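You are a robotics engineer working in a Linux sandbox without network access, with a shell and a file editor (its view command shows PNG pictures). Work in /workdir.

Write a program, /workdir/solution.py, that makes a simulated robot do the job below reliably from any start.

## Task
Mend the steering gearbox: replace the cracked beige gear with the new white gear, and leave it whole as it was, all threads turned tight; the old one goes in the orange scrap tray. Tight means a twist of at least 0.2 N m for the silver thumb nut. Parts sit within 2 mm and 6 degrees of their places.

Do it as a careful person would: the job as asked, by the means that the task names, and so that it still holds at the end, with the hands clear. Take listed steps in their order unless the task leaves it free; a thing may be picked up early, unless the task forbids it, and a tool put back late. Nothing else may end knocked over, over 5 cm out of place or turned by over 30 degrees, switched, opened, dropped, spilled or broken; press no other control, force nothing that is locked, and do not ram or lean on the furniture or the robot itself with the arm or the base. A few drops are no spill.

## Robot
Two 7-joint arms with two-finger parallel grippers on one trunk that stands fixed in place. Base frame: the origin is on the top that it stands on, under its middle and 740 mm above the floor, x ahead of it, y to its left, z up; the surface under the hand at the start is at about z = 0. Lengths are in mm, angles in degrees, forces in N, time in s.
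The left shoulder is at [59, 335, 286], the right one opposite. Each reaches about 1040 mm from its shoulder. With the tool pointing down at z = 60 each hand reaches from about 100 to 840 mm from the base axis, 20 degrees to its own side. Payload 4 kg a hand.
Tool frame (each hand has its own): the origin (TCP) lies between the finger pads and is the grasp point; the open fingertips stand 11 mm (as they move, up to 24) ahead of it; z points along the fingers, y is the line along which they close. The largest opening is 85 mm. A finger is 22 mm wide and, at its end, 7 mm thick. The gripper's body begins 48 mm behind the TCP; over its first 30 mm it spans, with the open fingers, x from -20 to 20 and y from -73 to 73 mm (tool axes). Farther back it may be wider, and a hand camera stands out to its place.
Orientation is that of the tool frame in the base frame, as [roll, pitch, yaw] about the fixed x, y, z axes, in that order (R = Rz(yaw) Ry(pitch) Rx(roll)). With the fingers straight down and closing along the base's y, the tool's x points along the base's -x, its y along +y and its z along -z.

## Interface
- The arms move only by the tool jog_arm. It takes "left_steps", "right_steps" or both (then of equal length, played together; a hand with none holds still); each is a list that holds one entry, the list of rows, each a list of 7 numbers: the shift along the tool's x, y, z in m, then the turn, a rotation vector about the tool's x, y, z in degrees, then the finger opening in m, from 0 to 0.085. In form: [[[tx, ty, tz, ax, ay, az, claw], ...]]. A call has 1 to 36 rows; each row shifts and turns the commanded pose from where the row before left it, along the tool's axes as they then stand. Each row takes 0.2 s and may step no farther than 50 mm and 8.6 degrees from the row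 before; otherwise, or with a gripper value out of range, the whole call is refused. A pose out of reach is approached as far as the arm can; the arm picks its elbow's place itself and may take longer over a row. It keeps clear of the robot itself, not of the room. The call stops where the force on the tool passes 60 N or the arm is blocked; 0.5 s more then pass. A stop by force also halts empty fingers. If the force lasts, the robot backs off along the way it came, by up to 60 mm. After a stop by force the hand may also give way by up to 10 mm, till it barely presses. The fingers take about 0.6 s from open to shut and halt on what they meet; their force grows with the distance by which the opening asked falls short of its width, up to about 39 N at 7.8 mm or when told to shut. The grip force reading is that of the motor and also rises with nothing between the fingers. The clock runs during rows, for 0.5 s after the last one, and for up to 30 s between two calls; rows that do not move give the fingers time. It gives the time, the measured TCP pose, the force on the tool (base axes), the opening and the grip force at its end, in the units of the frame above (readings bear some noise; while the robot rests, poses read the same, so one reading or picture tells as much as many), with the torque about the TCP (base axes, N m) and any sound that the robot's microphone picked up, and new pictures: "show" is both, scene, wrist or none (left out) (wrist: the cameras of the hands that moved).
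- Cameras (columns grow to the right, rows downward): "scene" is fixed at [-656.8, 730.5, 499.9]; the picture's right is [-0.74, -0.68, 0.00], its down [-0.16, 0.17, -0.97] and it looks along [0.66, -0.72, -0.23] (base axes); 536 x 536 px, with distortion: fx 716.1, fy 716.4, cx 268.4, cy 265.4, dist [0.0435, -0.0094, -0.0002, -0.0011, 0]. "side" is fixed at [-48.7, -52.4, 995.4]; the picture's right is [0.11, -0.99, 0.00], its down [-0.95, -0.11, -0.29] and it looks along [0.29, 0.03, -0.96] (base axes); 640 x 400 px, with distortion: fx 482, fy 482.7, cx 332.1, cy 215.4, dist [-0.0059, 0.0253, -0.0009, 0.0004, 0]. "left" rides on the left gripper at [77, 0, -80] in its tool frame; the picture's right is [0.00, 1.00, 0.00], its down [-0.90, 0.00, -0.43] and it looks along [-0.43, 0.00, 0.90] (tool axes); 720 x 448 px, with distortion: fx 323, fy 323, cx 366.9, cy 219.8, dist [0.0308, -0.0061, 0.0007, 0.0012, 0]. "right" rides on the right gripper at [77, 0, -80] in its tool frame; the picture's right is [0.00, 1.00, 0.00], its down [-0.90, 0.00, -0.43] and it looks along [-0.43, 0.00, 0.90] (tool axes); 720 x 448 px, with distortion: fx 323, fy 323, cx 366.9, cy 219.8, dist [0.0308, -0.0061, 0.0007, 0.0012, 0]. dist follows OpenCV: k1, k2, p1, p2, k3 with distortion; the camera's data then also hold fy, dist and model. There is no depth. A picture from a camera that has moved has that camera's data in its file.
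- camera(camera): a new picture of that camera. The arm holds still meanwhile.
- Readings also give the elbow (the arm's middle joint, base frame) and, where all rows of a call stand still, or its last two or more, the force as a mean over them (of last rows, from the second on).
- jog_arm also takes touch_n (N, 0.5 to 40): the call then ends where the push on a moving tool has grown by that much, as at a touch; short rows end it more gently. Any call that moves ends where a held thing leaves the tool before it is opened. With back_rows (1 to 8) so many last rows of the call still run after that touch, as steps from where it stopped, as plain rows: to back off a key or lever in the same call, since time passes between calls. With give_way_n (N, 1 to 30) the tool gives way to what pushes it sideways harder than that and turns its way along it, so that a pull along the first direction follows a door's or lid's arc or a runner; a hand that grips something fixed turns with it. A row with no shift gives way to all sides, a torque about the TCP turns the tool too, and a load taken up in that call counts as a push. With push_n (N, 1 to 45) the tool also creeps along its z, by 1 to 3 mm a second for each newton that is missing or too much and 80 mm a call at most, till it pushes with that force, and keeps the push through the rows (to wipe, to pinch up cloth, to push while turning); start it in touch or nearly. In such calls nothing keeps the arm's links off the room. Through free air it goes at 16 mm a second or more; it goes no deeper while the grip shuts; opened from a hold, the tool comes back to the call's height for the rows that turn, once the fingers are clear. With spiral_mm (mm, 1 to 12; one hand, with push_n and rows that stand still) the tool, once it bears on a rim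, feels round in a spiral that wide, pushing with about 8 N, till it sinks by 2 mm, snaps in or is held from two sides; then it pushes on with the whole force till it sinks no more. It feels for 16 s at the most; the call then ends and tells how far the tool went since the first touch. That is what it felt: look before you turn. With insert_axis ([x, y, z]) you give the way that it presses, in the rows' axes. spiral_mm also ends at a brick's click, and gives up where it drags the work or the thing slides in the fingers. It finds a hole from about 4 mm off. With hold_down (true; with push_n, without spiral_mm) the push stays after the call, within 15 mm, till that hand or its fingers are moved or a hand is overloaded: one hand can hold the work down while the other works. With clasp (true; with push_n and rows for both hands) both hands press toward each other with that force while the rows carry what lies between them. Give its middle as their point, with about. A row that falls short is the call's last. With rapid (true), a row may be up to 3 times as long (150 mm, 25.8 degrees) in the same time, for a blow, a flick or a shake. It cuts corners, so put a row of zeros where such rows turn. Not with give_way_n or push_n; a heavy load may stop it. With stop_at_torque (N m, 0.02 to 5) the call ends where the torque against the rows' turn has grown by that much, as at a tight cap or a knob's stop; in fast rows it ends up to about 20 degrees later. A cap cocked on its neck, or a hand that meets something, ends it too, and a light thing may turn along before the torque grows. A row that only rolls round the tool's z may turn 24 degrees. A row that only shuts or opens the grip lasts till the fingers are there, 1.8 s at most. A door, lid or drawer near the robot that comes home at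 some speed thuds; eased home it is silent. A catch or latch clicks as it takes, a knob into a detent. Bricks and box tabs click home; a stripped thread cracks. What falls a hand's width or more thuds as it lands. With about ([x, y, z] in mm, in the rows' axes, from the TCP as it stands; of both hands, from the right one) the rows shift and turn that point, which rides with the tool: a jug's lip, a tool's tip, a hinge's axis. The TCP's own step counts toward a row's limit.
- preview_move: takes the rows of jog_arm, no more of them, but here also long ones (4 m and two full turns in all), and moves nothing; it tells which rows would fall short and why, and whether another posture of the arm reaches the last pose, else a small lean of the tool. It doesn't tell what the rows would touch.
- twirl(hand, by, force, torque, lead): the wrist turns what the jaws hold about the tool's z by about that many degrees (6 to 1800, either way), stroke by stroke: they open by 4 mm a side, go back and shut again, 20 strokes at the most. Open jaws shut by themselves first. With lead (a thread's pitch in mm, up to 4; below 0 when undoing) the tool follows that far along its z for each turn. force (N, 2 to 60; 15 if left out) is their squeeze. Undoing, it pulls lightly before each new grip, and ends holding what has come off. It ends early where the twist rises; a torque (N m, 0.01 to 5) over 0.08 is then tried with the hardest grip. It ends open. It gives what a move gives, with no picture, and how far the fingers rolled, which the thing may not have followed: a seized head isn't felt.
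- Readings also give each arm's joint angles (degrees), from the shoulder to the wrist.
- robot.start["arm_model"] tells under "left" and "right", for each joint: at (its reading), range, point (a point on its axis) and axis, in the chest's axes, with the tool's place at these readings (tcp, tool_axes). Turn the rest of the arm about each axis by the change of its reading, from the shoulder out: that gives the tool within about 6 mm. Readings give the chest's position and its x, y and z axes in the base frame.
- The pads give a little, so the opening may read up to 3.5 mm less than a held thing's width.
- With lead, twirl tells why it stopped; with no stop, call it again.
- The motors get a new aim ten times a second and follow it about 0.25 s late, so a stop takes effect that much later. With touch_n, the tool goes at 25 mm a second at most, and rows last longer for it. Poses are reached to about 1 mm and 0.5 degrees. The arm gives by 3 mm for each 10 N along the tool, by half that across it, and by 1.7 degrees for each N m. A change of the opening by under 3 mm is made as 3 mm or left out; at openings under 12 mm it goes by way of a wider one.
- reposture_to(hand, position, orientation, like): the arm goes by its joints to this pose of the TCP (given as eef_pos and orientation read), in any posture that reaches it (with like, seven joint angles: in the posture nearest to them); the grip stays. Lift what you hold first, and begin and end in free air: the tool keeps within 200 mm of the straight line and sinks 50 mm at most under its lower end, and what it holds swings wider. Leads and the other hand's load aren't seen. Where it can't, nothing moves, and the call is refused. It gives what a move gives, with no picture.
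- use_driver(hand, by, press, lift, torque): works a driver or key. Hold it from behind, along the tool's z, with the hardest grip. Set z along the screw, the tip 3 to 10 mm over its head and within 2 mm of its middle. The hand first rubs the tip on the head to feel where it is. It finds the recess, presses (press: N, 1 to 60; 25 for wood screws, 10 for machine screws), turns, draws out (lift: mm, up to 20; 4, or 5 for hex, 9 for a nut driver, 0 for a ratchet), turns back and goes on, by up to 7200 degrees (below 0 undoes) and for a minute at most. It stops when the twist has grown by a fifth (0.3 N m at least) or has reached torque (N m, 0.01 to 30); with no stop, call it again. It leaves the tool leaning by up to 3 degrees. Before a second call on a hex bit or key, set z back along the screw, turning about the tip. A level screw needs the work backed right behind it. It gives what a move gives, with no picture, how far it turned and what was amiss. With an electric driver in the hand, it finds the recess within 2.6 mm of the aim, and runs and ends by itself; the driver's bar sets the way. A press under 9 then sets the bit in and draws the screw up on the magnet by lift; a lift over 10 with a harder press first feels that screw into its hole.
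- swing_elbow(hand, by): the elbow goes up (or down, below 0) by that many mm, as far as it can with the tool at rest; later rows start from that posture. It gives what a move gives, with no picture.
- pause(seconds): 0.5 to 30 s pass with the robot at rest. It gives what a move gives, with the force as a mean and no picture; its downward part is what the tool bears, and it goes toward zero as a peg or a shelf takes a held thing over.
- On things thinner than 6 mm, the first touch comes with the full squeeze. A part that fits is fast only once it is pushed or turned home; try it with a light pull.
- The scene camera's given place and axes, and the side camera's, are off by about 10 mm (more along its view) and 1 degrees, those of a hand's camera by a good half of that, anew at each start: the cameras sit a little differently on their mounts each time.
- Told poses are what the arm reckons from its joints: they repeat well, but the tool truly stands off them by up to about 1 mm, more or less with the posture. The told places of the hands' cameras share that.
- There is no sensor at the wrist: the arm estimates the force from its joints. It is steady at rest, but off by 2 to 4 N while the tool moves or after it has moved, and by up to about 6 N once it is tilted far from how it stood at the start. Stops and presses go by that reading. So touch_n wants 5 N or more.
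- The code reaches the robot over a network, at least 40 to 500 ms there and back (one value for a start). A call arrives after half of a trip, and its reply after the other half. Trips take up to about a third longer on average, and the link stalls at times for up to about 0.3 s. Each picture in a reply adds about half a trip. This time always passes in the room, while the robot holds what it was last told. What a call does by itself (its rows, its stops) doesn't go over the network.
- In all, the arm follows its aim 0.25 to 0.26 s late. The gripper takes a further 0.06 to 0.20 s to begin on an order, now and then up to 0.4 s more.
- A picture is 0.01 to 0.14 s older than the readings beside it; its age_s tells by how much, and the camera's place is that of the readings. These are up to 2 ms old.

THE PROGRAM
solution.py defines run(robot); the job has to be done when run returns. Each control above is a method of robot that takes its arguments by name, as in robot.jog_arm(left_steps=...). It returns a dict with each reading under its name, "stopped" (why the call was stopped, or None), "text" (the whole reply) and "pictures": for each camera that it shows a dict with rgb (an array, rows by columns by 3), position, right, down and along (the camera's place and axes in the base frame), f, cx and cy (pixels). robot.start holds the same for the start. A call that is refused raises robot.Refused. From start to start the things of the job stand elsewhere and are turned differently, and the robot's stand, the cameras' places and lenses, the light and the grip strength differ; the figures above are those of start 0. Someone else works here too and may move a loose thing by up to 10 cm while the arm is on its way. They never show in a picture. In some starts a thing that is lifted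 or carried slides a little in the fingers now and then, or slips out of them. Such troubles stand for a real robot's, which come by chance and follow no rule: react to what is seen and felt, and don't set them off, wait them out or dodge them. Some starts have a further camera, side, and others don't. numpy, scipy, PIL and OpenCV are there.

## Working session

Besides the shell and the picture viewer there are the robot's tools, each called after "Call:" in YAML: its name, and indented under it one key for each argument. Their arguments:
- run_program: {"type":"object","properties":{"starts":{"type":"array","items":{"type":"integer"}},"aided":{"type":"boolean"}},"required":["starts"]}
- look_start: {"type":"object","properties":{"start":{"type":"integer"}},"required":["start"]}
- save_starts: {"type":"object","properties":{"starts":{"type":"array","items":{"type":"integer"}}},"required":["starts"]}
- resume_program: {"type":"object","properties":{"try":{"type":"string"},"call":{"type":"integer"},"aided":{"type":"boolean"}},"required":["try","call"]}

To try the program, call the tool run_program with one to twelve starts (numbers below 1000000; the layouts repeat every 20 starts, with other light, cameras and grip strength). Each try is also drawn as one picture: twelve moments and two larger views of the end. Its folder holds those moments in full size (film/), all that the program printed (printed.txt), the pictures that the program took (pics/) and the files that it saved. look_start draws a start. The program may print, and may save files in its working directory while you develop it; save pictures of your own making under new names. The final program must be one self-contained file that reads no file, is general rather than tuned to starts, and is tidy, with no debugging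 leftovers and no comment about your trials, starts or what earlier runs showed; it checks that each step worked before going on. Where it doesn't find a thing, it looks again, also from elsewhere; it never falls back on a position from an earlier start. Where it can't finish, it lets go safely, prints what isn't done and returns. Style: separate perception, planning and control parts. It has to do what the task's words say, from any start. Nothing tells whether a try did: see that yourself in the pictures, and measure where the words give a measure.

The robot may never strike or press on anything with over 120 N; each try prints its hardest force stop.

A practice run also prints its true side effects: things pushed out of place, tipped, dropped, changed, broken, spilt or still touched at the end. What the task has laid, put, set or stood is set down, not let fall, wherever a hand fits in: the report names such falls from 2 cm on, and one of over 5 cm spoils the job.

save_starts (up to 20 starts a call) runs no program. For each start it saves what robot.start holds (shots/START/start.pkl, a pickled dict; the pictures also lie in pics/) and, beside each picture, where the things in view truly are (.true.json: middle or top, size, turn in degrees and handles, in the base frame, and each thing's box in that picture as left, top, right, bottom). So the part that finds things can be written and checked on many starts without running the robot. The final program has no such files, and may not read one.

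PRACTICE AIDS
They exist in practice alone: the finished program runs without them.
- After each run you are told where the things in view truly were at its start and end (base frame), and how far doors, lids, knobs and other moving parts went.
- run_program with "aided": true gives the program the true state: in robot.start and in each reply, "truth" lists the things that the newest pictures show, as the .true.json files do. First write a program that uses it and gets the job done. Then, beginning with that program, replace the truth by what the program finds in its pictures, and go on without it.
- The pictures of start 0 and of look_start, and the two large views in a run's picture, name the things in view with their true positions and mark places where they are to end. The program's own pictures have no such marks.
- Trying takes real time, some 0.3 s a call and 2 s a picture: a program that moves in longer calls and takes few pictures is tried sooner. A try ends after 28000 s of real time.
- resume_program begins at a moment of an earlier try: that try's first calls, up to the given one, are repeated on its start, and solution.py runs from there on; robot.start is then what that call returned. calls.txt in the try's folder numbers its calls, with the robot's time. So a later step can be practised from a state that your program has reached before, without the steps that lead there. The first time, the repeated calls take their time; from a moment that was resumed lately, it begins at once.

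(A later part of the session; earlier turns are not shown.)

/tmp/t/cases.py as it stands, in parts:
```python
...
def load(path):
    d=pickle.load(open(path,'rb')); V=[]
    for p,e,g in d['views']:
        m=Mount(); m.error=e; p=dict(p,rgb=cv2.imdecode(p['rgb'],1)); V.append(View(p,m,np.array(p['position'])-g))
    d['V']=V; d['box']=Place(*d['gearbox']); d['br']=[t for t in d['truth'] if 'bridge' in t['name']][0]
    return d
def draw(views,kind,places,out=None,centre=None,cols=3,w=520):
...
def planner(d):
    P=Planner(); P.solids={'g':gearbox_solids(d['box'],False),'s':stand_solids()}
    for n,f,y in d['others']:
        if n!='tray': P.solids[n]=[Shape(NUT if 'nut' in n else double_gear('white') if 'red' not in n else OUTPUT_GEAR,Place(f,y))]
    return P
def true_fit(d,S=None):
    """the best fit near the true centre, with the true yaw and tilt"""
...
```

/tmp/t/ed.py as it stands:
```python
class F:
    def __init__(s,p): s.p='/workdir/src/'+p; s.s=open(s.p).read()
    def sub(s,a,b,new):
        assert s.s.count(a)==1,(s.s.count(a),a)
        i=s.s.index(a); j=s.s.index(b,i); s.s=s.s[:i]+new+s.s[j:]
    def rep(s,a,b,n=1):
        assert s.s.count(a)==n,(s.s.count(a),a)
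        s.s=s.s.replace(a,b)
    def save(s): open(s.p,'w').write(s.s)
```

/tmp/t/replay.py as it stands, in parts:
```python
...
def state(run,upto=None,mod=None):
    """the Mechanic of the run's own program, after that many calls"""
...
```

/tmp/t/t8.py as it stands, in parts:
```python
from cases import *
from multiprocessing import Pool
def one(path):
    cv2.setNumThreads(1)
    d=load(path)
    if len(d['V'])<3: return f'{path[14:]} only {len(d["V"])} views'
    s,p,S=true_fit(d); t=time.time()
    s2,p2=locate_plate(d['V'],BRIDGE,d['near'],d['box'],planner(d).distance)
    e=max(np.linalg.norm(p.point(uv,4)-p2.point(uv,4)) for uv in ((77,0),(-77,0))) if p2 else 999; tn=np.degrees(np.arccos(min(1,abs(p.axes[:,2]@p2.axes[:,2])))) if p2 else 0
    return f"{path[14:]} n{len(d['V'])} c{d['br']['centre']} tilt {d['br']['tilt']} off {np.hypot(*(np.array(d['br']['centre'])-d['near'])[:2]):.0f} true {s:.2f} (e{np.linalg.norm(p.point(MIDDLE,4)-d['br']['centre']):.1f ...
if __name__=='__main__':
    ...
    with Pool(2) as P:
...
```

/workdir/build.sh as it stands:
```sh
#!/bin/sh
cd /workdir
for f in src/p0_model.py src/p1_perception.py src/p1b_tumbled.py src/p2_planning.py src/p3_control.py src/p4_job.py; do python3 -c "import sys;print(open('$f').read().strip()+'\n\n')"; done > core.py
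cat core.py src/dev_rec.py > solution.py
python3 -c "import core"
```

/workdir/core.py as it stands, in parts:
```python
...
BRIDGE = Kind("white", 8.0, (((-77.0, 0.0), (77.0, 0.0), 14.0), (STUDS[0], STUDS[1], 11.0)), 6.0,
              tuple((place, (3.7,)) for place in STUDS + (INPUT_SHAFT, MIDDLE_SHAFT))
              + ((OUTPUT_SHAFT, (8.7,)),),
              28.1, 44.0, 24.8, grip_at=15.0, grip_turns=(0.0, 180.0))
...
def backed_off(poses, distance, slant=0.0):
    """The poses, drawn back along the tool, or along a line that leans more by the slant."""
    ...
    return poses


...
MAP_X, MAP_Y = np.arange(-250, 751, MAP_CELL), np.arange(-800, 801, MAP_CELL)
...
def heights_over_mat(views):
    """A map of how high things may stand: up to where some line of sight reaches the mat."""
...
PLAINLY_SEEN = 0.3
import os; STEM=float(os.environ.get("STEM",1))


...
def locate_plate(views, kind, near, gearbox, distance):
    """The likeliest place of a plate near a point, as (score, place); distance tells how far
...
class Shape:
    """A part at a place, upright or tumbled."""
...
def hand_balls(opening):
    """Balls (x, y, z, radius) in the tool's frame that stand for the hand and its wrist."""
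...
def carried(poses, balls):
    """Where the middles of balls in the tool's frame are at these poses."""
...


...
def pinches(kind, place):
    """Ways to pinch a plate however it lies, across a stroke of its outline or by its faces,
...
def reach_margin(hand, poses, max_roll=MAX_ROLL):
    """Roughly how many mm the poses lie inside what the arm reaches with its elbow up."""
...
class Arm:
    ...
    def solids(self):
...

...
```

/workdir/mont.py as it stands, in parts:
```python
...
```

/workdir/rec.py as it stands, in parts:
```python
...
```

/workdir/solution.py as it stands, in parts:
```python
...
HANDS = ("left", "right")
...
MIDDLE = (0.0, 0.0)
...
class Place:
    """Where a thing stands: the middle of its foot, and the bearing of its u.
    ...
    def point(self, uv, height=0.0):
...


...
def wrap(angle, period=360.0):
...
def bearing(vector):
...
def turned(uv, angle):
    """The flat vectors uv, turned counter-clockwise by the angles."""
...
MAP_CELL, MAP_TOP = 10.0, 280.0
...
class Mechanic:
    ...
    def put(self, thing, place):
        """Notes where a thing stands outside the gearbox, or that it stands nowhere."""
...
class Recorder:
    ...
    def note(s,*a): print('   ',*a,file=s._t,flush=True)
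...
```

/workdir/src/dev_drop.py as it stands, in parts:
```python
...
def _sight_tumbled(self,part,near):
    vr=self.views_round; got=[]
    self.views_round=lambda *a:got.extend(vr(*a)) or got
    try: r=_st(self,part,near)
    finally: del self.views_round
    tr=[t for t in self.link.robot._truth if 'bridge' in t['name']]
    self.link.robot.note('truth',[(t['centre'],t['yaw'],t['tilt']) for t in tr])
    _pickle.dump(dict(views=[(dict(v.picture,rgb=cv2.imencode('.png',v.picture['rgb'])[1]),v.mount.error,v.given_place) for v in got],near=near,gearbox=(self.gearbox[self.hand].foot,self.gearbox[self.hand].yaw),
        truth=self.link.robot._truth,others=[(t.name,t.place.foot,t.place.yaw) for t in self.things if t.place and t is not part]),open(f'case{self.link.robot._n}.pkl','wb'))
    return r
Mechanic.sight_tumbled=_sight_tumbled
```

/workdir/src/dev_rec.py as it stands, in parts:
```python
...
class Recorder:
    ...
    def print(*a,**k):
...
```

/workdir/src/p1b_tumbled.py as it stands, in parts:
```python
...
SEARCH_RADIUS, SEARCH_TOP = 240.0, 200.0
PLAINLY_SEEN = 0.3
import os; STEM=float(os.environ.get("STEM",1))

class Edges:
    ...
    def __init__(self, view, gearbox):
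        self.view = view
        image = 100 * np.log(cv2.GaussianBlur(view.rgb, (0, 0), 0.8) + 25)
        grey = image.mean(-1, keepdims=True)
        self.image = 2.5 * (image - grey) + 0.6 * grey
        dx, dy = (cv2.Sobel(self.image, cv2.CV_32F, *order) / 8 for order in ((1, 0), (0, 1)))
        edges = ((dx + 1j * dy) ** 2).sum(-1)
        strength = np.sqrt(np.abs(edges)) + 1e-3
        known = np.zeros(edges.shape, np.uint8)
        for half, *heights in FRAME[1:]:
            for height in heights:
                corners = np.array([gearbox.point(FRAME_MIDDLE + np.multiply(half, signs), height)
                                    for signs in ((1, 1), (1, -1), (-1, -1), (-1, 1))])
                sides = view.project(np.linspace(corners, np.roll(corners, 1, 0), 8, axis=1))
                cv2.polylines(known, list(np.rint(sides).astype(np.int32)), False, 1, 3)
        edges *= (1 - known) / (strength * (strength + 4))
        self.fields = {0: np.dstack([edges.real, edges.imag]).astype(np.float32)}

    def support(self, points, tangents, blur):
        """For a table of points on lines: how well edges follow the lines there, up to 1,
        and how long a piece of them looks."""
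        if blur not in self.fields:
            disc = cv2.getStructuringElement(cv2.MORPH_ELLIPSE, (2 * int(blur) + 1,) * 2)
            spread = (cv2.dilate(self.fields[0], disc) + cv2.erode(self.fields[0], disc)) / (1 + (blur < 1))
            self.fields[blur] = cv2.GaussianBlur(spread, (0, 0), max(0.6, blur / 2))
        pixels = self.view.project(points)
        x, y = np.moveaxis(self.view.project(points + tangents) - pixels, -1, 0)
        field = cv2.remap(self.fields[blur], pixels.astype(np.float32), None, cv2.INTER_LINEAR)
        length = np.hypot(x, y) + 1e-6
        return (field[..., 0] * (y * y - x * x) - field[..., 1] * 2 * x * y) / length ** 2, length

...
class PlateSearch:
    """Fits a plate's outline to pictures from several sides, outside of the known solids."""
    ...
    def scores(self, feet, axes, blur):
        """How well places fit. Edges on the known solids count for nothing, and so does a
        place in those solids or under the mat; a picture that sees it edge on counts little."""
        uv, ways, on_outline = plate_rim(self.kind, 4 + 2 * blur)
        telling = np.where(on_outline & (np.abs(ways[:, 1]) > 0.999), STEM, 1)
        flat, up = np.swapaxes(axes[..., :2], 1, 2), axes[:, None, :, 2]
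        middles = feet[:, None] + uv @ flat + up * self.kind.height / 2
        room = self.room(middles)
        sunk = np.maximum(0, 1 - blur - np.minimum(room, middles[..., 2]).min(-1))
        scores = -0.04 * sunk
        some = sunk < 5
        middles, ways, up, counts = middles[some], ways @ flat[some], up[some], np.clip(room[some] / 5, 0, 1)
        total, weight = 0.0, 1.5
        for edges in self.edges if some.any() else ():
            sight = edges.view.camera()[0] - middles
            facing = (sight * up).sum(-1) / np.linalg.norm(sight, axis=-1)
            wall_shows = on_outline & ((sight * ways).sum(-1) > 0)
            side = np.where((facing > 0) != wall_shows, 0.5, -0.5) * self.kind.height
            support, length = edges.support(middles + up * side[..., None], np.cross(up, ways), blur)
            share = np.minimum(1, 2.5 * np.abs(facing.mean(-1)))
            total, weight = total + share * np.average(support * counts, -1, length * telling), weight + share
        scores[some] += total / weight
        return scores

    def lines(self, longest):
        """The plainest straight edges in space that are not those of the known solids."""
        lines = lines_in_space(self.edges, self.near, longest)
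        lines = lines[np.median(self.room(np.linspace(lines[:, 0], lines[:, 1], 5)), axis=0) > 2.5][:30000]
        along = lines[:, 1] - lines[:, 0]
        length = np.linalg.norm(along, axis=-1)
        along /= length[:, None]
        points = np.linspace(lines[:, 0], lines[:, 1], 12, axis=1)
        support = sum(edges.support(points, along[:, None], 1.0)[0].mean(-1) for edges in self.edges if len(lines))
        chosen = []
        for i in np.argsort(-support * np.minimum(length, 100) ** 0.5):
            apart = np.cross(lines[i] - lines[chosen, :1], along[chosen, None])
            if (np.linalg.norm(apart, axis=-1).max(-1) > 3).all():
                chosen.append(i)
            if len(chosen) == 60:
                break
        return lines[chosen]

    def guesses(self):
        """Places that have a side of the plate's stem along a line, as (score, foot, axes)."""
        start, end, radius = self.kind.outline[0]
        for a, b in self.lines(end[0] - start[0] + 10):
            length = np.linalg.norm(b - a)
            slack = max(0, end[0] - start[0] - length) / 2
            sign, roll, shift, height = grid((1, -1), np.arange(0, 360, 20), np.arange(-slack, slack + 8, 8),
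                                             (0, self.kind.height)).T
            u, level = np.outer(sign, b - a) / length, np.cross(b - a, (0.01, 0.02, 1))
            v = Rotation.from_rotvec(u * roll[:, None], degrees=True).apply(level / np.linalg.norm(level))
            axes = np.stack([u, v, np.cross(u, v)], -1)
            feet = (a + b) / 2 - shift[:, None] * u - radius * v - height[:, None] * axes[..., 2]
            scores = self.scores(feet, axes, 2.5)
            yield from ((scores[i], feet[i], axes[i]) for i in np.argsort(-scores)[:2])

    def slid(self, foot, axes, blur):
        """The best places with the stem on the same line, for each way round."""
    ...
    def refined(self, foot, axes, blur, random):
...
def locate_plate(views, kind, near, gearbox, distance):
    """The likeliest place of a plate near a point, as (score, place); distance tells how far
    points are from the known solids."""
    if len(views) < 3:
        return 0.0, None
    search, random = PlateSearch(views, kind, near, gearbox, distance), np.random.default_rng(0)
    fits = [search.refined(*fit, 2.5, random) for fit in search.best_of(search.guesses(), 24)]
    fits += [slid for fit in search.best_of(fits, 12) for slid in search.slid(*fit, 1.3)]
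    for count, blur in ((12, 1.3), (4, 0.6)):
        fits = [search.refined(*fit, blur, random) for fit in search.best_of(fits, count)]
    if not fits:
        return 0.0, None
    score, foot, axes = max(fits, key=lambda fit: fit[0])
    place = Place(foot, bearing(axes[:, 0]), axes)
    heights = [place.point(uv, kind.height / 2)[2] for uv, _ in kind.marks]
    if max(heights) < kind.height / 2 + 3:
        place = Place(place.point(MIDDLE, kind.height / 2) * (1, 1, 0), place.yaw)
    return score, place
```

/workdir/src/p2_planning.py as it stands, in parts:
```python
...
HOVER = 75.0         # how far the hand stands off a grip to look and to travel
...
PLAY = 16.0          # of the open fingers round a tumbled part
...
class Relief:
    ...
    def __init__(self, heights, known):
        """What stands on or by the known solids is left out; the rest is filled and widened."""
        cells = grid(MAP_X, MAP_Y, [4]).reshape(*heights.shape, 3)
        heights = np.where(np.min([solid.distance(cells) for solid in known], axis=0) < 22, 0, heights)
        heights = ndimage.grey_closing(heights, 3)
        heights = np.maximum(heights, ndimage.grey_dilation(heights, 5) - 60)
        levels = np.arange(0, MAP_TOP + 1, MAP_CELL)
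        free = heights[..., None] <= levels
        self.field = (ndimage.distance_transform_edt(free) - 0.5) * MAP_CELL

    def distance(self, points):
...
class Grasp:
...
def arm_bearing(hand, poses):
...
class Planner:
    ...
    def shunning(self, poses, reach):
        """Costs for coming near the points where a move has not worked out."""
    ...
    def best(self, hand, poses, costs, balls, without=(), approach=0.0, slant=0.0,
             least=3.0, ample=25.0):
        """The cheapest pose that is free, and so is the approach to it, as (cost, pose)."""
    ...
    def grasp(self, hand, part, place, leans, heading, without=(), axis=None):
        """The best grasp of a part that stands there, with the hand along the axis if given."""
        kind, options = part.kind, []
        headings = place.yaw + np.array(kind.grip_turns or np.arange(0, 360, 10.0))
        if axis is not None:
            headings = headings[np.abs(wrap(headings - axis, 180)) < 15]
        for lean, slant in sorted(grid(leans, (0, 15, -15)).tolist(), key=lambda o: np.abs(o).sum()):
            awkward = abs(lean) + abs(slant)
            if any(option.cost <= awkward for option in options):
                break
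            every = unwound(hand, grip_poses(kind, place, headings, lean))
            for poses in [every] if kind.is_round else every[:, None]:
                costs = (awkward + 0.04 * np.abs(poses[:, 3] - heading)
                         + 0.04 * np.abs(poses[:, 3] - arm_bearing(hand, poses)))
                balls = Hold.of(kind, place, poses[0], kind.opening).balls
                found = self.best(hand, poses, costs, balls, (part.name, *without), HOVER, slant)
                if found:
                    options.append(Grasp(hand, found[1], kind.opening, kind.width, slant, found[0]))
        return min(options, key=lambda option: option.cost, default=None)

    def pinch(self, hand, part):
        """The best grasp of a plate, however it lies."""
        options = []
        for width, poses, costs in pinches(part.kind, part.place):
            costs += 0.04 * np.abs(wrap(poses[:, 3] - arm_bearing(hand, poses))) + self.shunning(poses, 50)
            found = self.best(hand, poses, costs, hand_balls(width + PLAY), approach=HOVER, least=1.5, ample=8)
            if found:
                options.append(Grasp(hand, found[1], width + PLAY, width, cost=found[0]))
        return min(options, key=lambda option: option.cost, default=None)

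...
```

View /workdir/v/a.png

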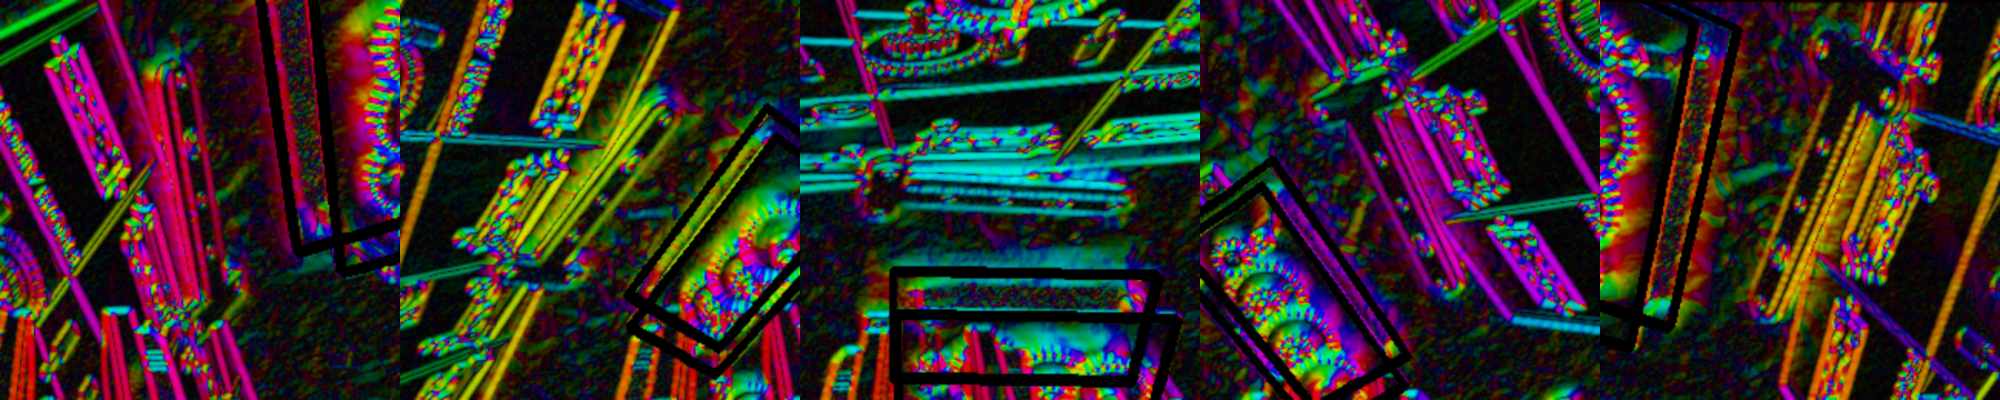

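```bash
cd /tmp/t && python3 - <<'E'
from ed import F
f=F('p1b_tumbled.py')
f.sub('''            disc = cv2''','''        pixels = self.view''','''            self.fields[blur] = (cv2.GaussianBlur(self.fields[0], (0, 0), blur)
                                 - HP * cv2.GaussianBlur(self.fields[0], (0, 0), WIDE))
''')
f.rep('''STEM=float(os.environ.get("STEM",1))''','''STEM,HP,WIDE,SAT=map(float,os.environ.get("PAR","1 1 7 4").split())''')
f.rep("(strength + 4)","(strength + SAT)")
f.save()
E
cd /workdir && ./build.sh && cd /tmp/t && for s in "1 1 7 4" "0.5 1 7 4" "0.5 1 5 4"; do export PAR=$s; echo $s; OMP_NUM_THREADS=1 python3 t8.py 013_start4 | cut -c12-20,60-; python3 t4.py; done
```

```text
1 1 7 4
case107.pff 17 true 0.26 (e0.6) found 0.26 err 0.1 0deg 8.6s 
case16.pkf 60 true 0.28 (e0.3) found 0.28 err 0.3 0deg 11.0s 
case34.pkf 36 true 0.26 (e0.7) found 0.26 err 0.2 0deg 9.5s 
case58.pkf 39 true 0.25 (e0.3) found 0.26 err 0.3 0deg 9.4s 
case76.pkf 26 true 0.25 (e0.8) found 0.25 err 0.5 0deg 7.9s 
case86.pkf 27 true 0.25 (e0.5) found 0.25 err 0.3 0deg 9.7s 
[0, 1, 2] 0.16 [361.6 231.5  59. ] 152 75.0 5.4
[0, 1, 2, 3, 4, 5] 0.18 [361.6 231.6  59.3] 152 76.0 7.3
[3, 4, 5] 0.09 [363.6 230.8  57.2] 153 71.0 5.3
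[1, 3, 5, 7] 0.15 [361.9 231.7  59.4] 152 75.0 5.8
[0, 2, 3, 4, 5] 0.18 [361.6 231.6  59.4] 152 75.0 6.8
0.5 1 7 4
case107.pff 17 true 0.26 (e0.6) found 0.26 err 0.1 0deg 10.6s 
case16.pkf 60 true 0.29 (e0.3) found 0.29 err 0.5 0deg 7.8s 
case34.pkf 36 true 0.26 (e0.6) found 0.26 err 0.1 0deg 9.3s 
case58.pkf 39 true 0.26 (e0.6) found 0.26 err 0.6 0deg 10.0s 
case76.pkf 26 true 0.25 (e0.6) found 0.25 err 0.5 0deg 8.7s 
case86.pkf 27 true 0.25 (e0.5) found 0.25 err 0.4 0deg 7.7s 
[0, 1, 2] 0.16 [361.5 231.6  59.2] 152 75.0 5.3
[0, 1, 2, 3, 4, 5] 0.17 [361.6 231.6  59.2] 152 75.0 8.4
[3, 4, 5] 0.09 [362.8 230.4  56.9] 154 71.0 5.4
[1, 3, 5, 7] 0.14 [361.4 231.6  60.4] 152 75.0 6.7
[0, 2, 3, 4, 5] 0.17 [361.6 231.6  59.2] 152 75.0 7.4
0.5 1 5 4
case107.pff 17 true 0.23 (e0.7) found 0.23 err 0.4 0deg 10.5s 
case16.pkf 60 true 0.26 (e0.5) found 0.26 err 0.5 0deg 10.1s 
case34.pkf 36 true 0.23 (e0.8) found 0.23 err 0.2 0deg 7.7s 
case58.pkf 39 true 0.23 (e0.4) found 0.23 err 0.3 0deg 8.5s 
case76.pkf 26 true 0.23 (e0.8) found 0.23 err 0.3 0deg 8.5s 
case86.pkf 27 true 0.23 (e0.9) found 0.23 err 0.5 0deg 8.6s 
[0, 1, 2] 0.14 [361.7 231.6  59.3] 152 76.0 5.5
[0, 1, 2, 3, 4, 5] 0.15 [361.8 231.7  59.1] 152 75.0 7.4
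[3, 4, 5] 0.08 [362.6 230.5  59. ] 153 70.0 5.0
[1, 3, 5, 7] 0.12 [362.5 231.8  57.8] 152 74.0 5.7
[0, 2, 3, 4, 5] 0.15 [361.6 231.6  59.3] 152 75.0 7.1
```

```bash
cd /tmp/t && python3 - <<'E'
s=open('t8.py').read()
s=s.replace("    return f\"{path[14:]} n","""    P=planner(d); s3=0
    if os.environ.get('FALSE'):
        class Grown:
            def distance(s,q): return Shape(BRIDGE,p).distance(q)-1
        P.solids['b']=[Grown()]; s3,p3=locate_plate(d['V'],BRIDGE,d['near'],d['box'],P.distance)
    return f\"{path[14:]} false {s3:.2f} n""").replace("from multi","import os\nfrom multi")
open('t8.py','w').write(s)
E
for s in "1 1 7 4" "0.5 1 7 4" "0.5 1 5 4" "0.5 1 7 2"; do export PAR=$s; echo $s; FALSE=1 OMP_NUM_THREADS=1 python3 t8.py 013_start4 | cut -c12-34,72-; done
```

```text
1 1 7 4
case107.pkl false 0.11 f 17 true 0.26 (e0.6) found 0.26 err 0.1 0deg 15.9s 
case16.pkl false 0.10 n 60 true 0.28 (e0.3) found 0.28 err 0.3 0deg 15.7s 
case34.pkl false 0.11 n 36 true 0.26 (e0.7) found 0.26 err 0.2 0deg 14.9s 
case58.pkl false 0.11 n 39 true 0.25 (e0.3) found 0.26 err 0.3 0deg 15.8s 
case76.pkl false 0.11 n 26 true 0.25 (e0.8) found 0.25 err 0.5 0deg 15.3s 
case86.pkl false 0.10 n 27 true 0.25 (e0.5) found 0.25 err 0.3 0deg 15.3s 
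0.5 1 7 4
case107.pkl false 0.08 f 17 true 0.26 (e0.6) found 0.26 err 0.1 0deg 19.0s 
case16.pkl false 0.11 n 60 true 0.29 (e0.3) found 0.29 err 0.5 0deg 17.2s 
case34.pkl false 0.08 n 36 true 0.26 (e0.6) found 0.26 err 0.1 0deg 18.6s 
case58.pkl false 0.09 n 39 true 0.26 (e0.6) found 0.26 err 0.6 0deg 21.5s 
case76.pkl false 0.09 n 26 true 0.25 (e0.6) found 0.25 err 0.5 0deg 17.9s 
case86.pkl false 0.09 n 27 true 0.25 (e0.5) found 0.25 err 0.4 0deg 18.4s 
0.5 1 5 4
case107.pkl false 0.08 f 17 true 0.23 (e0.7) found 0.23 err 0.4 0deg 16.3s 
case16.pkl false 0.08 n 60 true 0.26 (e0.5) found 0.26 err 0.5 0deg 17.4s 
case34.pkl false 0.07 n 36 true 0.23 (e0.8) found 0.23 err 0.2 0deg 15.5s 
case58.pkl false 0.08 n 39 true 0.23 (e0.4) found 0.23 err 0.3 0deg 15.8s 
case76.pkl false 0.08 n 26 true 0.23 (e0.8) found 0.23 err 0.3 0deg 17.3s 
case86.pkl false 0.08 n 27 true 0.23 (e0.9) found 0.23 err 0.5 0deg 16.6s 
0.5 1 7 2
case107.pkl false 0.10 f 17 true 0.30 (e0.6) found 0.30 err 0.2 0deg 23.8s 
case16.pkl false 0.10 n 60 true 0.33 (e0.4) found 0.33 err 0.4 0deg 18.4s 
case34.pkl false 0.09 n 36 true 0.30 (e0.8) found 0.30 err 0.3 0deg 21.4s 
case58.pkl false 0.09 n 39 true 0.30 (e0.5) found 0.30 err 1.1 0deg 20.9s 
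case76.pkl false 0.10 n 26 true 0.30 (e1.0) found 0.30 err 0.8 0deg 21.1s 
case86.pkl false 0.11 n 27 true 0.29 (e0.8) found 0.29 err 0.5 0deg 20.2s 
```

```bash
cd /tmp/t && python3 - <<'E'
from ed import F
f=F('p1b_tumbled.py')
f.rep('''PLAINLY_SEEN = 0.3
import os; STEM,HP,WIDE,SAT=map(float,os.environ.get("PAR","1 1 7 4").split())''','PLAINLY_SEEN = 0.14')
f.rep("(strength + SAT)","(strength + 2)")
f.rep("STEM, 1)","0.5, 1)")
f.sub('''        self.fields = {0:''','''
    def support''','''        field = np.dstack([edges.real, edges.imag]).astype(np.float32)
        self.fields = {blur: cv2.GaussianBlur(field, (0, 0), blur) - cv2.GaussianBlur(field, (0, 0), 7)
                       for blur in (COARSE, MEDIUM, FINE)}
''')
f.sub('''        """For a table of points on lines:''','''        pixels = self.view''','''        """For a table of points on lines: how much better edges follow the lines there than
        round about, and how long a piece of them looks."""
''')
f.rep('PLAINLY_SEEN = 0.14','COARSE, MEDIUM, FINE = 2.5, 1.3, 0.6    # blurs, in pixels\nPLAINLY_SEEN = 0.14')
f.rep("along[:, None], 1.0)","along[:, None], MEDIUM)")
f.rep("self.scores(feet, axes, 2.5)","self.scores(feet, axes, COARSE)")
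f.rep("search.refined(*fit, 2.5, random)","search.refined(*fit, COARSE, random)")
f.rep("search.slid(*fit, 1.3)","search.slid(*fit, MEDIUM)")
f.rep("((12, 1.3), (4, 0.6))","((12, MEDIUM), (4, FINE))")
f.save()
f=F('dev_drop.py')
f.rep('DROPS=5','DROPS=3')
f.rep('''    return r
Mechanic''','''    if tr and got and (not r or np.linalg.norm(part.place.point(MIDDLE,4)-tr[0]['centre'])>6):
        S=PlateSearch(got,BRIDGE,near,self.gearbox[self.hand],lambda q:self.planner.distance(q,(part.name,'tray','unknown',*HANDS))); b=tr[0]; t=np.radians(b['tilt']); A=[]
        for az in np.radians(np.arange(0,360,6)):
            n=np.array([np.sin(t)*np.cos(az),np.sin(t)*np.sin(az),np.cos(t)]); h=np.append(turned((1,0),b['yaw']),0)
            if abs(n[2])<0.03: us=[h*np.cos(e)+np.array([0,0,np.sin(e)]) for e in np.radians(np.arange(-80,81,6))] if abs(n@h)<0.08 else []
            else: us=[h-np.array([0,0,(h@n)/n[2]])]
            for u in us:
                u=u-n*(u@n); u=-u/np.linalg.norm(u); A.append(np.stack([u,np.cross(n,u),n],-1))
        A=np.array(A); F=np.array(b['centre'])-4*A[:,:,2]; s=S.scores(F,A,2.5); rng=np.random.default_rng(0); fits=[(s[i],F[i],A[i]) for i in np.argsort(-s)[:4]]
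        for blur in (2.5,1.3,.6): fits=[S.refined(f,a,blur,rng) for _,f,a in fits]
        s,f,a=max(fits,key=lambda x:x[0]); self.link.robot.note('FINDER MISSED; true score',round(s,2))
        if 3<b['tilt']<177 or b['centre'][2]>7: self.put(part,Place(f,bearing(a[:,0]),a)); r=True
        elif r: self.put(part,Place(np.array(b['centre'])*(1,1,0),b['yaw']+180))
    return r
Mechanic''')
f.save()
E
cd /workdir && ./build.sh && cd /tmp/t && unset PAR && OMP_NUM_THREADS=1 python3 t8.py 013_start4 | cut -c12-34,72- ; python3 t4.py; cd /workdir; cat src/dev_drop.py src/dev_resume.py >> solution.py
```

```text
case107.pkl false 0.00 f 17 true 0.30 (e0.6) found 0.30 err 0.2 0deg 8.6s 
case16.pkl false 0.00 n 60 true 0.33 (e0.4) found 0.33 err 0.4 0deg 8.7s 
case34.pkl false 0.00 n 36 true 0.30 (e0.8) found 0.30 err 0.3 0deg 7.9s 
case58.pkl false 0.00 n 39 true 0.30 (e0.5) found 0.30 err 1.1 0deg 8.3s 
case76.pkl false 0.00 n 26 true 0.30 (e1.0) found 0.30 err 0.8 0deg 9.5s 
case86.pkl false 0.00 n 27 true 0.29 (e0.8) found 0.29 err 0.5 0deg 9.9s 
[0, 1, 2] 0.19 [361.5 231.5  58.8] 151 75.0 6.4
[0, 1, 2, 3, 4, 5] 0.2 [361.5 231.5  59.6] 152 75.0 11.3
[3, 4, 5] 0.11 [361.8 231.8  59.8] 152 74.0 8.1
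[1, 3, 5, 7] 0.15 [362.7 230.3  58.7] 153 70.0 7.8
[0, 2, 3, 4, 5] 0.2 [361.6 231.6  59.1] 152 75.0 7.3
```

Call:
resume_program:
  try: "010_start4"
  call: 235
  aided: true

```text
start 4: the program ran to its end; ended at 765 s after 71 calls; force stops 0; side effects: none; picture: runs/014_start4/film.png
truly, at the start (base frame, mm): new white gear middle [185.0, -172.0, 10.0], turned -178.0 degrees; blue middle gear middle [300.0, -317.0, 76.0], turned -90.0 degrees; red output gear middle [300.0, -354.0, 93.0], turned -90.0 degrees; silver bridge plate middle [300.0, -315.0, 96.0], turned -90.0 degrees; silver thumb nut middle [268.0, -238.0, 108.0], turned -90.0 degrees; silver thumb nut middle [332.0, -238.0, 108.0], turned -90.0 degrees; silver thumb nut middle [300.0, -394.0, 108.0], turned -90.0 degrees; cracked beige gear middle [300.0, -279.0, 66.0], turned -90.0 degrees; scrap top [300.0, -590.0, 4.0], turned -90.0 degrees; gearbox leaflet middle [516.0, -208.0, 133.0], turned -84.0 degrees; orange scrap tray middle [300.0, -590.0, 15.0], turned -90.0 degrees; motor pinion middle [300.0, -242.0, 61.0], turned to 0.0 degrees (shut 0.0, open 360.0)
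truly, at the end (base frame, mm): new white gear middle [185.0, -172.0, 10.0], turned -178.0 degrees; blue middle gear middle [300.0, -317.0, 76.0], turned -90.0 degrees; red output gear middle [300.0, -354.0, 93.0], turned -90.0 degrees; silver bridge plate middle [403.0, -294.0, 20.0], turned -98.0 degrees; silver thumb nut middle [439.0, -539.0, 8.0], turned -23.0 degrees; silver thumb nut middle [161.0, -100.0, 8.0], turned -17.0 degrees; silver thumb nut middle [439.0, -620.0, 8.0], turned -14.0 degrees; cracked beige gear middle [300.0, -279.0, 66.0], turned -90.0 degrees; scrap top [300.0, -590.0, 4.0], turned -90.0 degrees; gearbox leaflet middle [517.0, -208.0, 133.0], turned -84.0 degrees; motor pinion middle [300.0, -242.0, 61.0], turned to 0.0 degrees (shut 0.0, open 360.0)
truly, parts that move: motor pinion turns from 0 (shut) to 360 (open) degrees: 0 at the start, 0 to 0 on the way, 0 at the end
Trying to recover 0: no hand can get at the bridge
Trying to recover 0: no hand can get at the bridge
Trying to recover 0: no hand can get at the bridge
Trying to recover 0: no hand can get at the bridge
Trying to recover 0: no hand can get at the bridge
Trying to recover 0: no hand can get at the bridge
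FAILED recover 0
```

```bash
cd /workdir && grep -n "tumbled\|truth\|DROP\|pinch\|!!!\|MISS" runs/014_start4/trace.txt | cut -c1-250 | head -8; ls runs/014_start4; cd /tmp/t; python3 - <<'E'
from cases import *
path=sorted(glob.glob('/workdir/runs/014_start4/case*.pkl'),key=lambda s:(len(s),s))[0]
d=load(path); s,p,S=true_fit(d)
draw(d['V'],BRIDGE,[p],'/workdir/v/a.png',centre=d['br']['centre'],cols=5,w=380)
E
```

```text
7:    DROP 0 350 36 4
19:    tumbled 5 0.37 (array([ 403. , -293.6,   19.6]), [[0.13, 0.78, 0.61], [0.98, -0.17, 0.01], [0.11, 0.6, -0.79]])
20:    truth [([403.0, -294.0, 20.0], -98.0, 142)]
21:!!! Trying to recover 0: no hand can get at the bridge
33:    tumbled 5 0.36 (array([ 403. , -293.3,   19.6]), [[0.13, -0.78, -0.61], [0.98, 0.18, -0.01], [0.11, -0.6, 0.79]])
34:    truth [([403.0, -294.0, 20.0], -98.0, 142)]
35:!!! Trying to recover 0: no hand can get at the bridge
47:    tumbled 5 0.36 (array([ 403.1, -293.3,   19.4]), [[0.13, 0.78, 0.61], [0.98, -0.17, 0.01], [0.11, 0.6, -0.79]])
calls.txt
case16.pkl
case27.pkl
case38.pkl
case49.pkl
case60.pkl
case71.pkl
film
film.png
log.pkl
pics
printed.txt
solution.py
trace.txt
```

View /workdir/v/a.png

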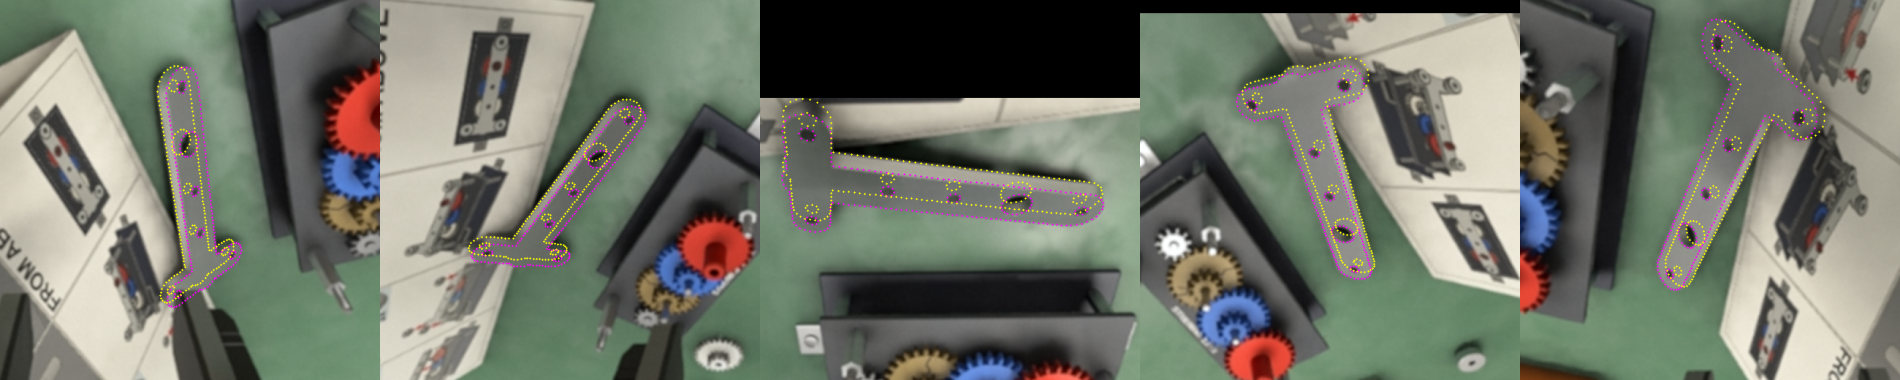

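```bash
cd /tmp/t && cat t7.py; cat > t9.py <<'E'
import sys,pickle
from replay import *
M,m,r=state(sys.argv[1],int(sys.argv[2])+0)
P=m.planner; b=m.bridge
pickle.dump(dict(field=P.solids['unknown'][0].field,heights=M.heights_over_mat(m.overviews)),open('hull.pkl','wb'))
print(b.place, m.hand)
np.set_printoptions(linewidth=200,suppress=True,precision=1)
for hand in m.gearbox:
  for width,poses,costs in M.pinches(b.kind,b.place):
    if not len(poses): print(hand,width,'none'); continue
    ways=np.stack([M.backed_off(poses,d) for d in np.linspace(0,75,6)]); ok=M.reach_margin(hand,ways).min(0)>=0; ways=ways[:,ok]
    if not ok.any(): print(hand,width,'unreachable'); continue
    balls=M.hand_balls(width+M.PLAY); pts=M.carried(ways,balls)
    per={n:np.min([s.distance(pts)-balls[:,3] for s in ss],axis=0) for n,ss in P.solids.items() if ss and n!=hand}
    room={n:v.min((0,2)) for n,v in per.items()}; known=np.min([v for n,v in room.items() if n!='unknown'],axis=0)
    for i in np.argsort(-np.minimum(known,room['unknown']+12))[:3]:
        print(hand,width,ok.sum(),ways[0,i],{n:(round(v[i],1),balls[per[n][:,i].min(0).argmin()].round().tolist()) for n,v in room.items() if v[i]<8})
H=M.heights_over_mat(m.overviews); j=np.argmin(abs(M.MAP_Y+220)); print(M.MAP_X[60:80]); print(H[60:80,j]); print(P.solids['unknown'][0].field[60:80,j,:10].T[::-1].round())
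E
python3 t9.py 014_start4 17
```

```text
from replay import *
M,m,r=state('012_start4',4); P=m.planner; b=m.bridge; print(b.place)
rel=P.solids['unknown'][0]
for y in (-300,-220):
  for z in (5,30,60,90,120,160,200,250):
    xs=np.arange(340,600,2.); d=rel.distance(M.grid(xs,[y],[z])); print(y,z,xs[np.argmax(d<0)],end=' | ')
  print()
for hand in M.HANDS:
  for w,poses,costs in M.pinches(b.kind,b.place):
    if not len(poses): continue
    ways=np.stack([M.backed_off(poses,d) for d in np.linspace(0,75,6)]); balls=M.hand_balls(w+16); pts=M.carried(ways,balls)
    mg=M.reach_margin(hand,ways).min(0)
    cl={n:np.min([(s.distance(pts)-balls[:,3]).min(-1).min(0) for s in S],0) for n,S in P.solids.items() if S and n!=hand}
    tot=np.min(list(cl.values()),0); tot[mg<0]=-99
    for i in np.argsort(-tot)[:3]: print(hand,w,len(poses),poses[i].round(),round(mg[i]),{n:round(float(c[i]),1) for n,c in cl.items() if c[i]<15})
Trying to recover 0: no hand can get at the bridge
Place(foot=array([ 400.54284666, -293.59926136,   22.71844594]), yaw=np.float64(82.3145276927357), tumbled=array([[ 0.13290161,  0.78091189,  0.61033907],
       [ 0.98484212, -0.17330018,  0.00728295],
       [ 0.11145922,  0.6001197 , -0.7921068 ]])) right
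left 28.0 306 [ 404.2 -192.5   47.2   53.9  -28.   -42.8] {'unknown': (np.float64(-6.5), [96.0, 8.0, -83.0, 10.0]), 'bridge': (np.float64(2.6), [7.0, -27.0, 17.0, 5.0])}
left 28.0 306 [ 404.2 -192.5   47.2 -126.1   28.    42.8] {'unknown': (np.float64(-4.9), [-7.0, -27.0, 17.0, 5.0]), 'bridge': (np.float64(2.6), [-7.0, 27.0, 17.0, 5.0])}
left 28.0 306 [ 399.5 -237.8   40.2   53.9  -28.   -42.8] {'unknown': (np.float64(-6.5), [96.0, 8.0, -83.0, 10.0]), 'bridge': (np.float64(4.5), [7.0, -27.0, 17.0, 5.0]), 'gearbox': (np.float64(0.9), [-8.0, -39.0, -17.0, 10.0])}
left 8.0 none
left 22.0 178 [ 427.8 -223.1   58.6   -7.7    0.     6.4] {'unknown': (np.float64(-15.0), [96.0, 8.0, -83.0, 10.0]), 'bridge': (np.float64(-4.1), [-7.0, 24.0, 18.0, 5.0]), 'right': (np.float64(-23.2), [0.0, 0.0, -310.0, 46.0])}
left 22.0 178 [ 420.4 -221.5   52.9   -7.7    0.     6.4] {'unknown': (np.float64(-15.0), [71.0, -8.0, -83.0, 10.0]), 'bridge': (np.float64(-4.1), [-7.0, 24.0, 18.0, 5.0]), 'right': (np.float64(-29.8), [0.0, 0.0, -310.0, 46.0])}
left 22.0 178 [ 420.3 -222.1   57.8   -7.7    0.     6.4] {'unknown': (np.float64(-15.0), [71.0, -8.0, -83.0, 10.0]), 'bridge': (np.float64(-0.4), [7.0, 24.0, 18.0, 5.0]), 'right': (np.float64(-30.1), [0.0, 0.0, -310.0, 46.0])}
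left 8.0 none
right 28.0 96 [ 404.2 -192.5   47.2   53.9  -28.   -42.8] {'unknown': (np.float64(-6.5), [96.0, 8.0, -83.0, 10.0]), 'bridge': (np.float64(2.6), [7.0, -27.0, 17.0, 5.0])}
right 28.0 96 [ 399.5 -237.8   40.2   53.9  -28.   -42.8] {'unknown': (np.float64(-6.5), [96.0, 8.0, -83.0, 10.0]), 'bridge': (np.float64(4.5), [7.0, -27.0, 17.0, 5.0]), 'gearbox': (np.float64(0.9), [-8.0, -39.0, -17.0, 10.0])}
right 28.0 96 [ 402.1 -198.1   48.3   62.5  -19.   -39.4] {'unknown': (np.float64(-4.1), [7.0, 27.0, 17.0, 5.0]), 'bridge': (np.float64(0.8), [7.0, -27.0, 17.0, 5.0])}
right 8.0 none
right 22.0 136 [ 425.8 -223.8   66.4  -10.5   23.8    7. ] {'unknown': (np.float64(-6.2), [7.0, -24.0, 18.0, 5.0]), 'bridge': (np.float64(4.2), [-7.0, 24.0, 18.0, 5.0])}
right 22.0 136 [ 427.1 -223.6   63.4  -10.5   23.8    7. ] {'unknown': (np.float64(-8.7), [7.0, -24.0, 18.0, 5.0]), 'bridge': (np.float64(3.1), [-7.0, 24.0, 18.0, 5.0]), 'gearbox': (np.float64(6.7), [-50.0, 10.0, -91.0, 10.0])}
right 22.0 136 [ 433.2 -225.4   72.1  -10.5   23.8    7. ] {'unknown': (np.float64(-10.0), [7.0, -24.0, 18.0, 5.0])}
right 8.0 none
[350. 360. 370. 380. 390. 400. 410. 420. 430. 440. 450. 460. 470. 480. 490. 500. 510. 520. 530. 540.]
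[  0.   0.   0.   0.   0.   0.   0.   0.  40.  60.  80. 100. 120. 140. 160. 180. 210. 230. 240. 280.]
[[93. 84. 76. 67. 58. 49. 40. 31. 23. 15.  5. -5. -5. -5. -5. -5. -5. -5. -5. -5.]
 [89. 80. 71. 62. 53. 45. 36. 27. 17.  9.  5. -5. -5. -5. -5. -5. -5. -5. -5. -5.]
 [84. 76. 67. 58. 49. 40. 31. 23. 15.  5. -5. -5. -5. -5. -5. -5. -5. -5. -5. -5.]
 [80. 71. 62. 53. 45. 36. 27. 17.  9.  5. -5. -5. -5. -5. -5. -5. -5. -5. -5. -5.]
 [77. 68. 58. 49. 40. 31. 23. 15.  5. -5. -5. -5. -5. -5. -5. -5. -5. -5. -5. -5.]
 [74. 65. 56. 46. 36. 27. 17.  9.  5. -5. -5. -5. -5. -5. -5. -5. -5. -5. -5. -5.]
 [70. 61. 52. 44. 35. 25. 15.  5. -5. -5. -5. -5. -5. -5. -5. -5. -5. -5. -5. -5.]
 [68. 59. 50. 41. 32. 25. 15.  5. -5. -5. -5. -5. -5. -5. -5. -5. -5. -5. -5. -5.]
 [68. 58. 49. 40. 31. 23. 15.  5. -5. -5. -5. -5. -5. -5. -5. -5. -5. -5. -5. -5.]
 [68. 58. 49. 40. 31. 23. 15.  5. -5. -5. -5. -5. -5. -5. -5. -5. -5. -5. -5. -5.]]
```

```bash
cd /tmp/t && python3 - <<'E'
from ed import F
f=F('p2_planning.py')
f.rep('''        self.field = (ndimage.distance_transform_edt(free) - 0.5) * MAP_CELL
''','''        self.field = MAP_CELL * np.where(free, ndimage.distance_transform_edt(free) - 0.5,
                                         0.5 - ndimage.distance_transform_edt(~free))
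''')
f.sub('''        """The best grasp of a plate, however it lies."""''','''            if found:
                options.append(Grasp(hand, found[1], width + PLAY''','''        """The best grasp of a plate, however it lies. The hand feels its way there, so it may
        enter the margin that the map leaves round unknown things."""
        options, (unknown,) = [], self.solids["unknown"]
        for width, poses, costs in pinches(part.kind, part.place):
            balls = hand_balls(width + PLAY)
            ways = np.stack([backed_off(poses, distance) for distance in np.linspace(0, HOVER, 4)])
            room = (unknown.distance(carried(ways, balls)) - balls[:, 3]).min((0, 2))
            costs += (np.where(room > -MAP_CELL, 4 * np.maximum(0, 5 - room), np.inf) + self.shunning(poses, 50)
                      + 0.04 * np.abs(wrap(poses[:, 3] - arm_bearing(hand, poses))))
            found = self.best(hand, poses, costs, balls, ["unknown"], HOVER, least=1.5, ample=8)
''')
f.save()
E
cd /workdir && ./build.sh; cat src/dev_drop.py src/dev_resume.py >> solution.py
```

```text
(no output)
```

Call:
resume_program:
  try: "010_start4"
  call: 235
  aided: true

```text
start 4: the program ran to its end; ended at 997 s after 224 calls; force stops 0; side effects: none; picture: runs/015_start4/film.png
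truly, at the start (base frame, mm): new white gear middle [185.0, -172.0, 10.0], turned -178.0 degrees; blue middle gear middle [300.0, -317.0, 76.0], turned -90.0 degrees; red output gear middle [300.0, -354.0, 93.0], turned -90.0 degrees; silver bridge plate middle [300.0, -315.0, 96.0], turned -90.0 degrees; silver thumb nut middle [268.0, -238.0, 108.0], turned -90.0 degrees; silver thumb nut middle [332.0, -238.0, 108.0], turned -90.0 degrees; silver thumb nut middle [300.0, -394.0, 108.0], turned -90.0 degrees; cracked beige gear middle [300.0, -279.0, 66.0], turned -90.0 degrees; scrap top [300.0, -590.0, 4.0], turned -90.0 degrees; gearbox leaflet middle [516.0, -208.0, 133.0], turned -84.0 degrees; orange scrap tray middle [300.0, -590.0, 15.0], turned -90.0 degrees; motor pinion middle [300.0, -242.0, 61.0], turned to 0.0 degrees (shut 0.0, open 360.0)
truly, at the end (base frame, mm): new white gear middle [185.0, -172.0, 10.0], turned -178.0 degrees; blue middle gear middle [300.0, -317.0, 76.0], turned -90.0 degrees; red output gear middle [300.0, -354.0, 93.0], turned -90.0 degrees; silver bridge plate middle [441.0, 240.0, 4.0], turned 120.0 degrees; silver thumb nut middle [439.0, -539.0, 8.0], turned -23.0 degrees; silver thumb nut middle [161.0, -100.0, 8.0], turned -17.0 degrees; silver thumb nut middle [439.0, -620.0, 8.0], turned -14.0 degrees; cracked beige gear middle [300.0, -279.0, 66.0], turned -90.0 degrees; scrap top [300.0, -590.0, 4.0], turned -90.0 degrees; gearbox leaflet middle [517.0, -208.0, 133.0], turned -84.0 degrees
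truly, parts that move: motor pinion turns from 0 (shut) to 360 (open) degrees: 0 at the start, 0 to 0 on the way, 0 at the end
Trying to recover 0: the fingers met something on their way down
Trying to recover 0: the fingers shut to 0.0 mm, not 28.0
Trying to drop 2: the bridge is gripped the wrong way round
Trying to drop 2: the bridge is gripped the wrong way round
Trying to drop 2: the bridge is gripped the wrong way round
Trying to drop 2: the bridge is gripped the wrong way round
Trying to drop 2: the bridge is gripped the wrong way round
Trying to drop 2: the bridge is gripped the wrong way round
FAILED drop 2
```

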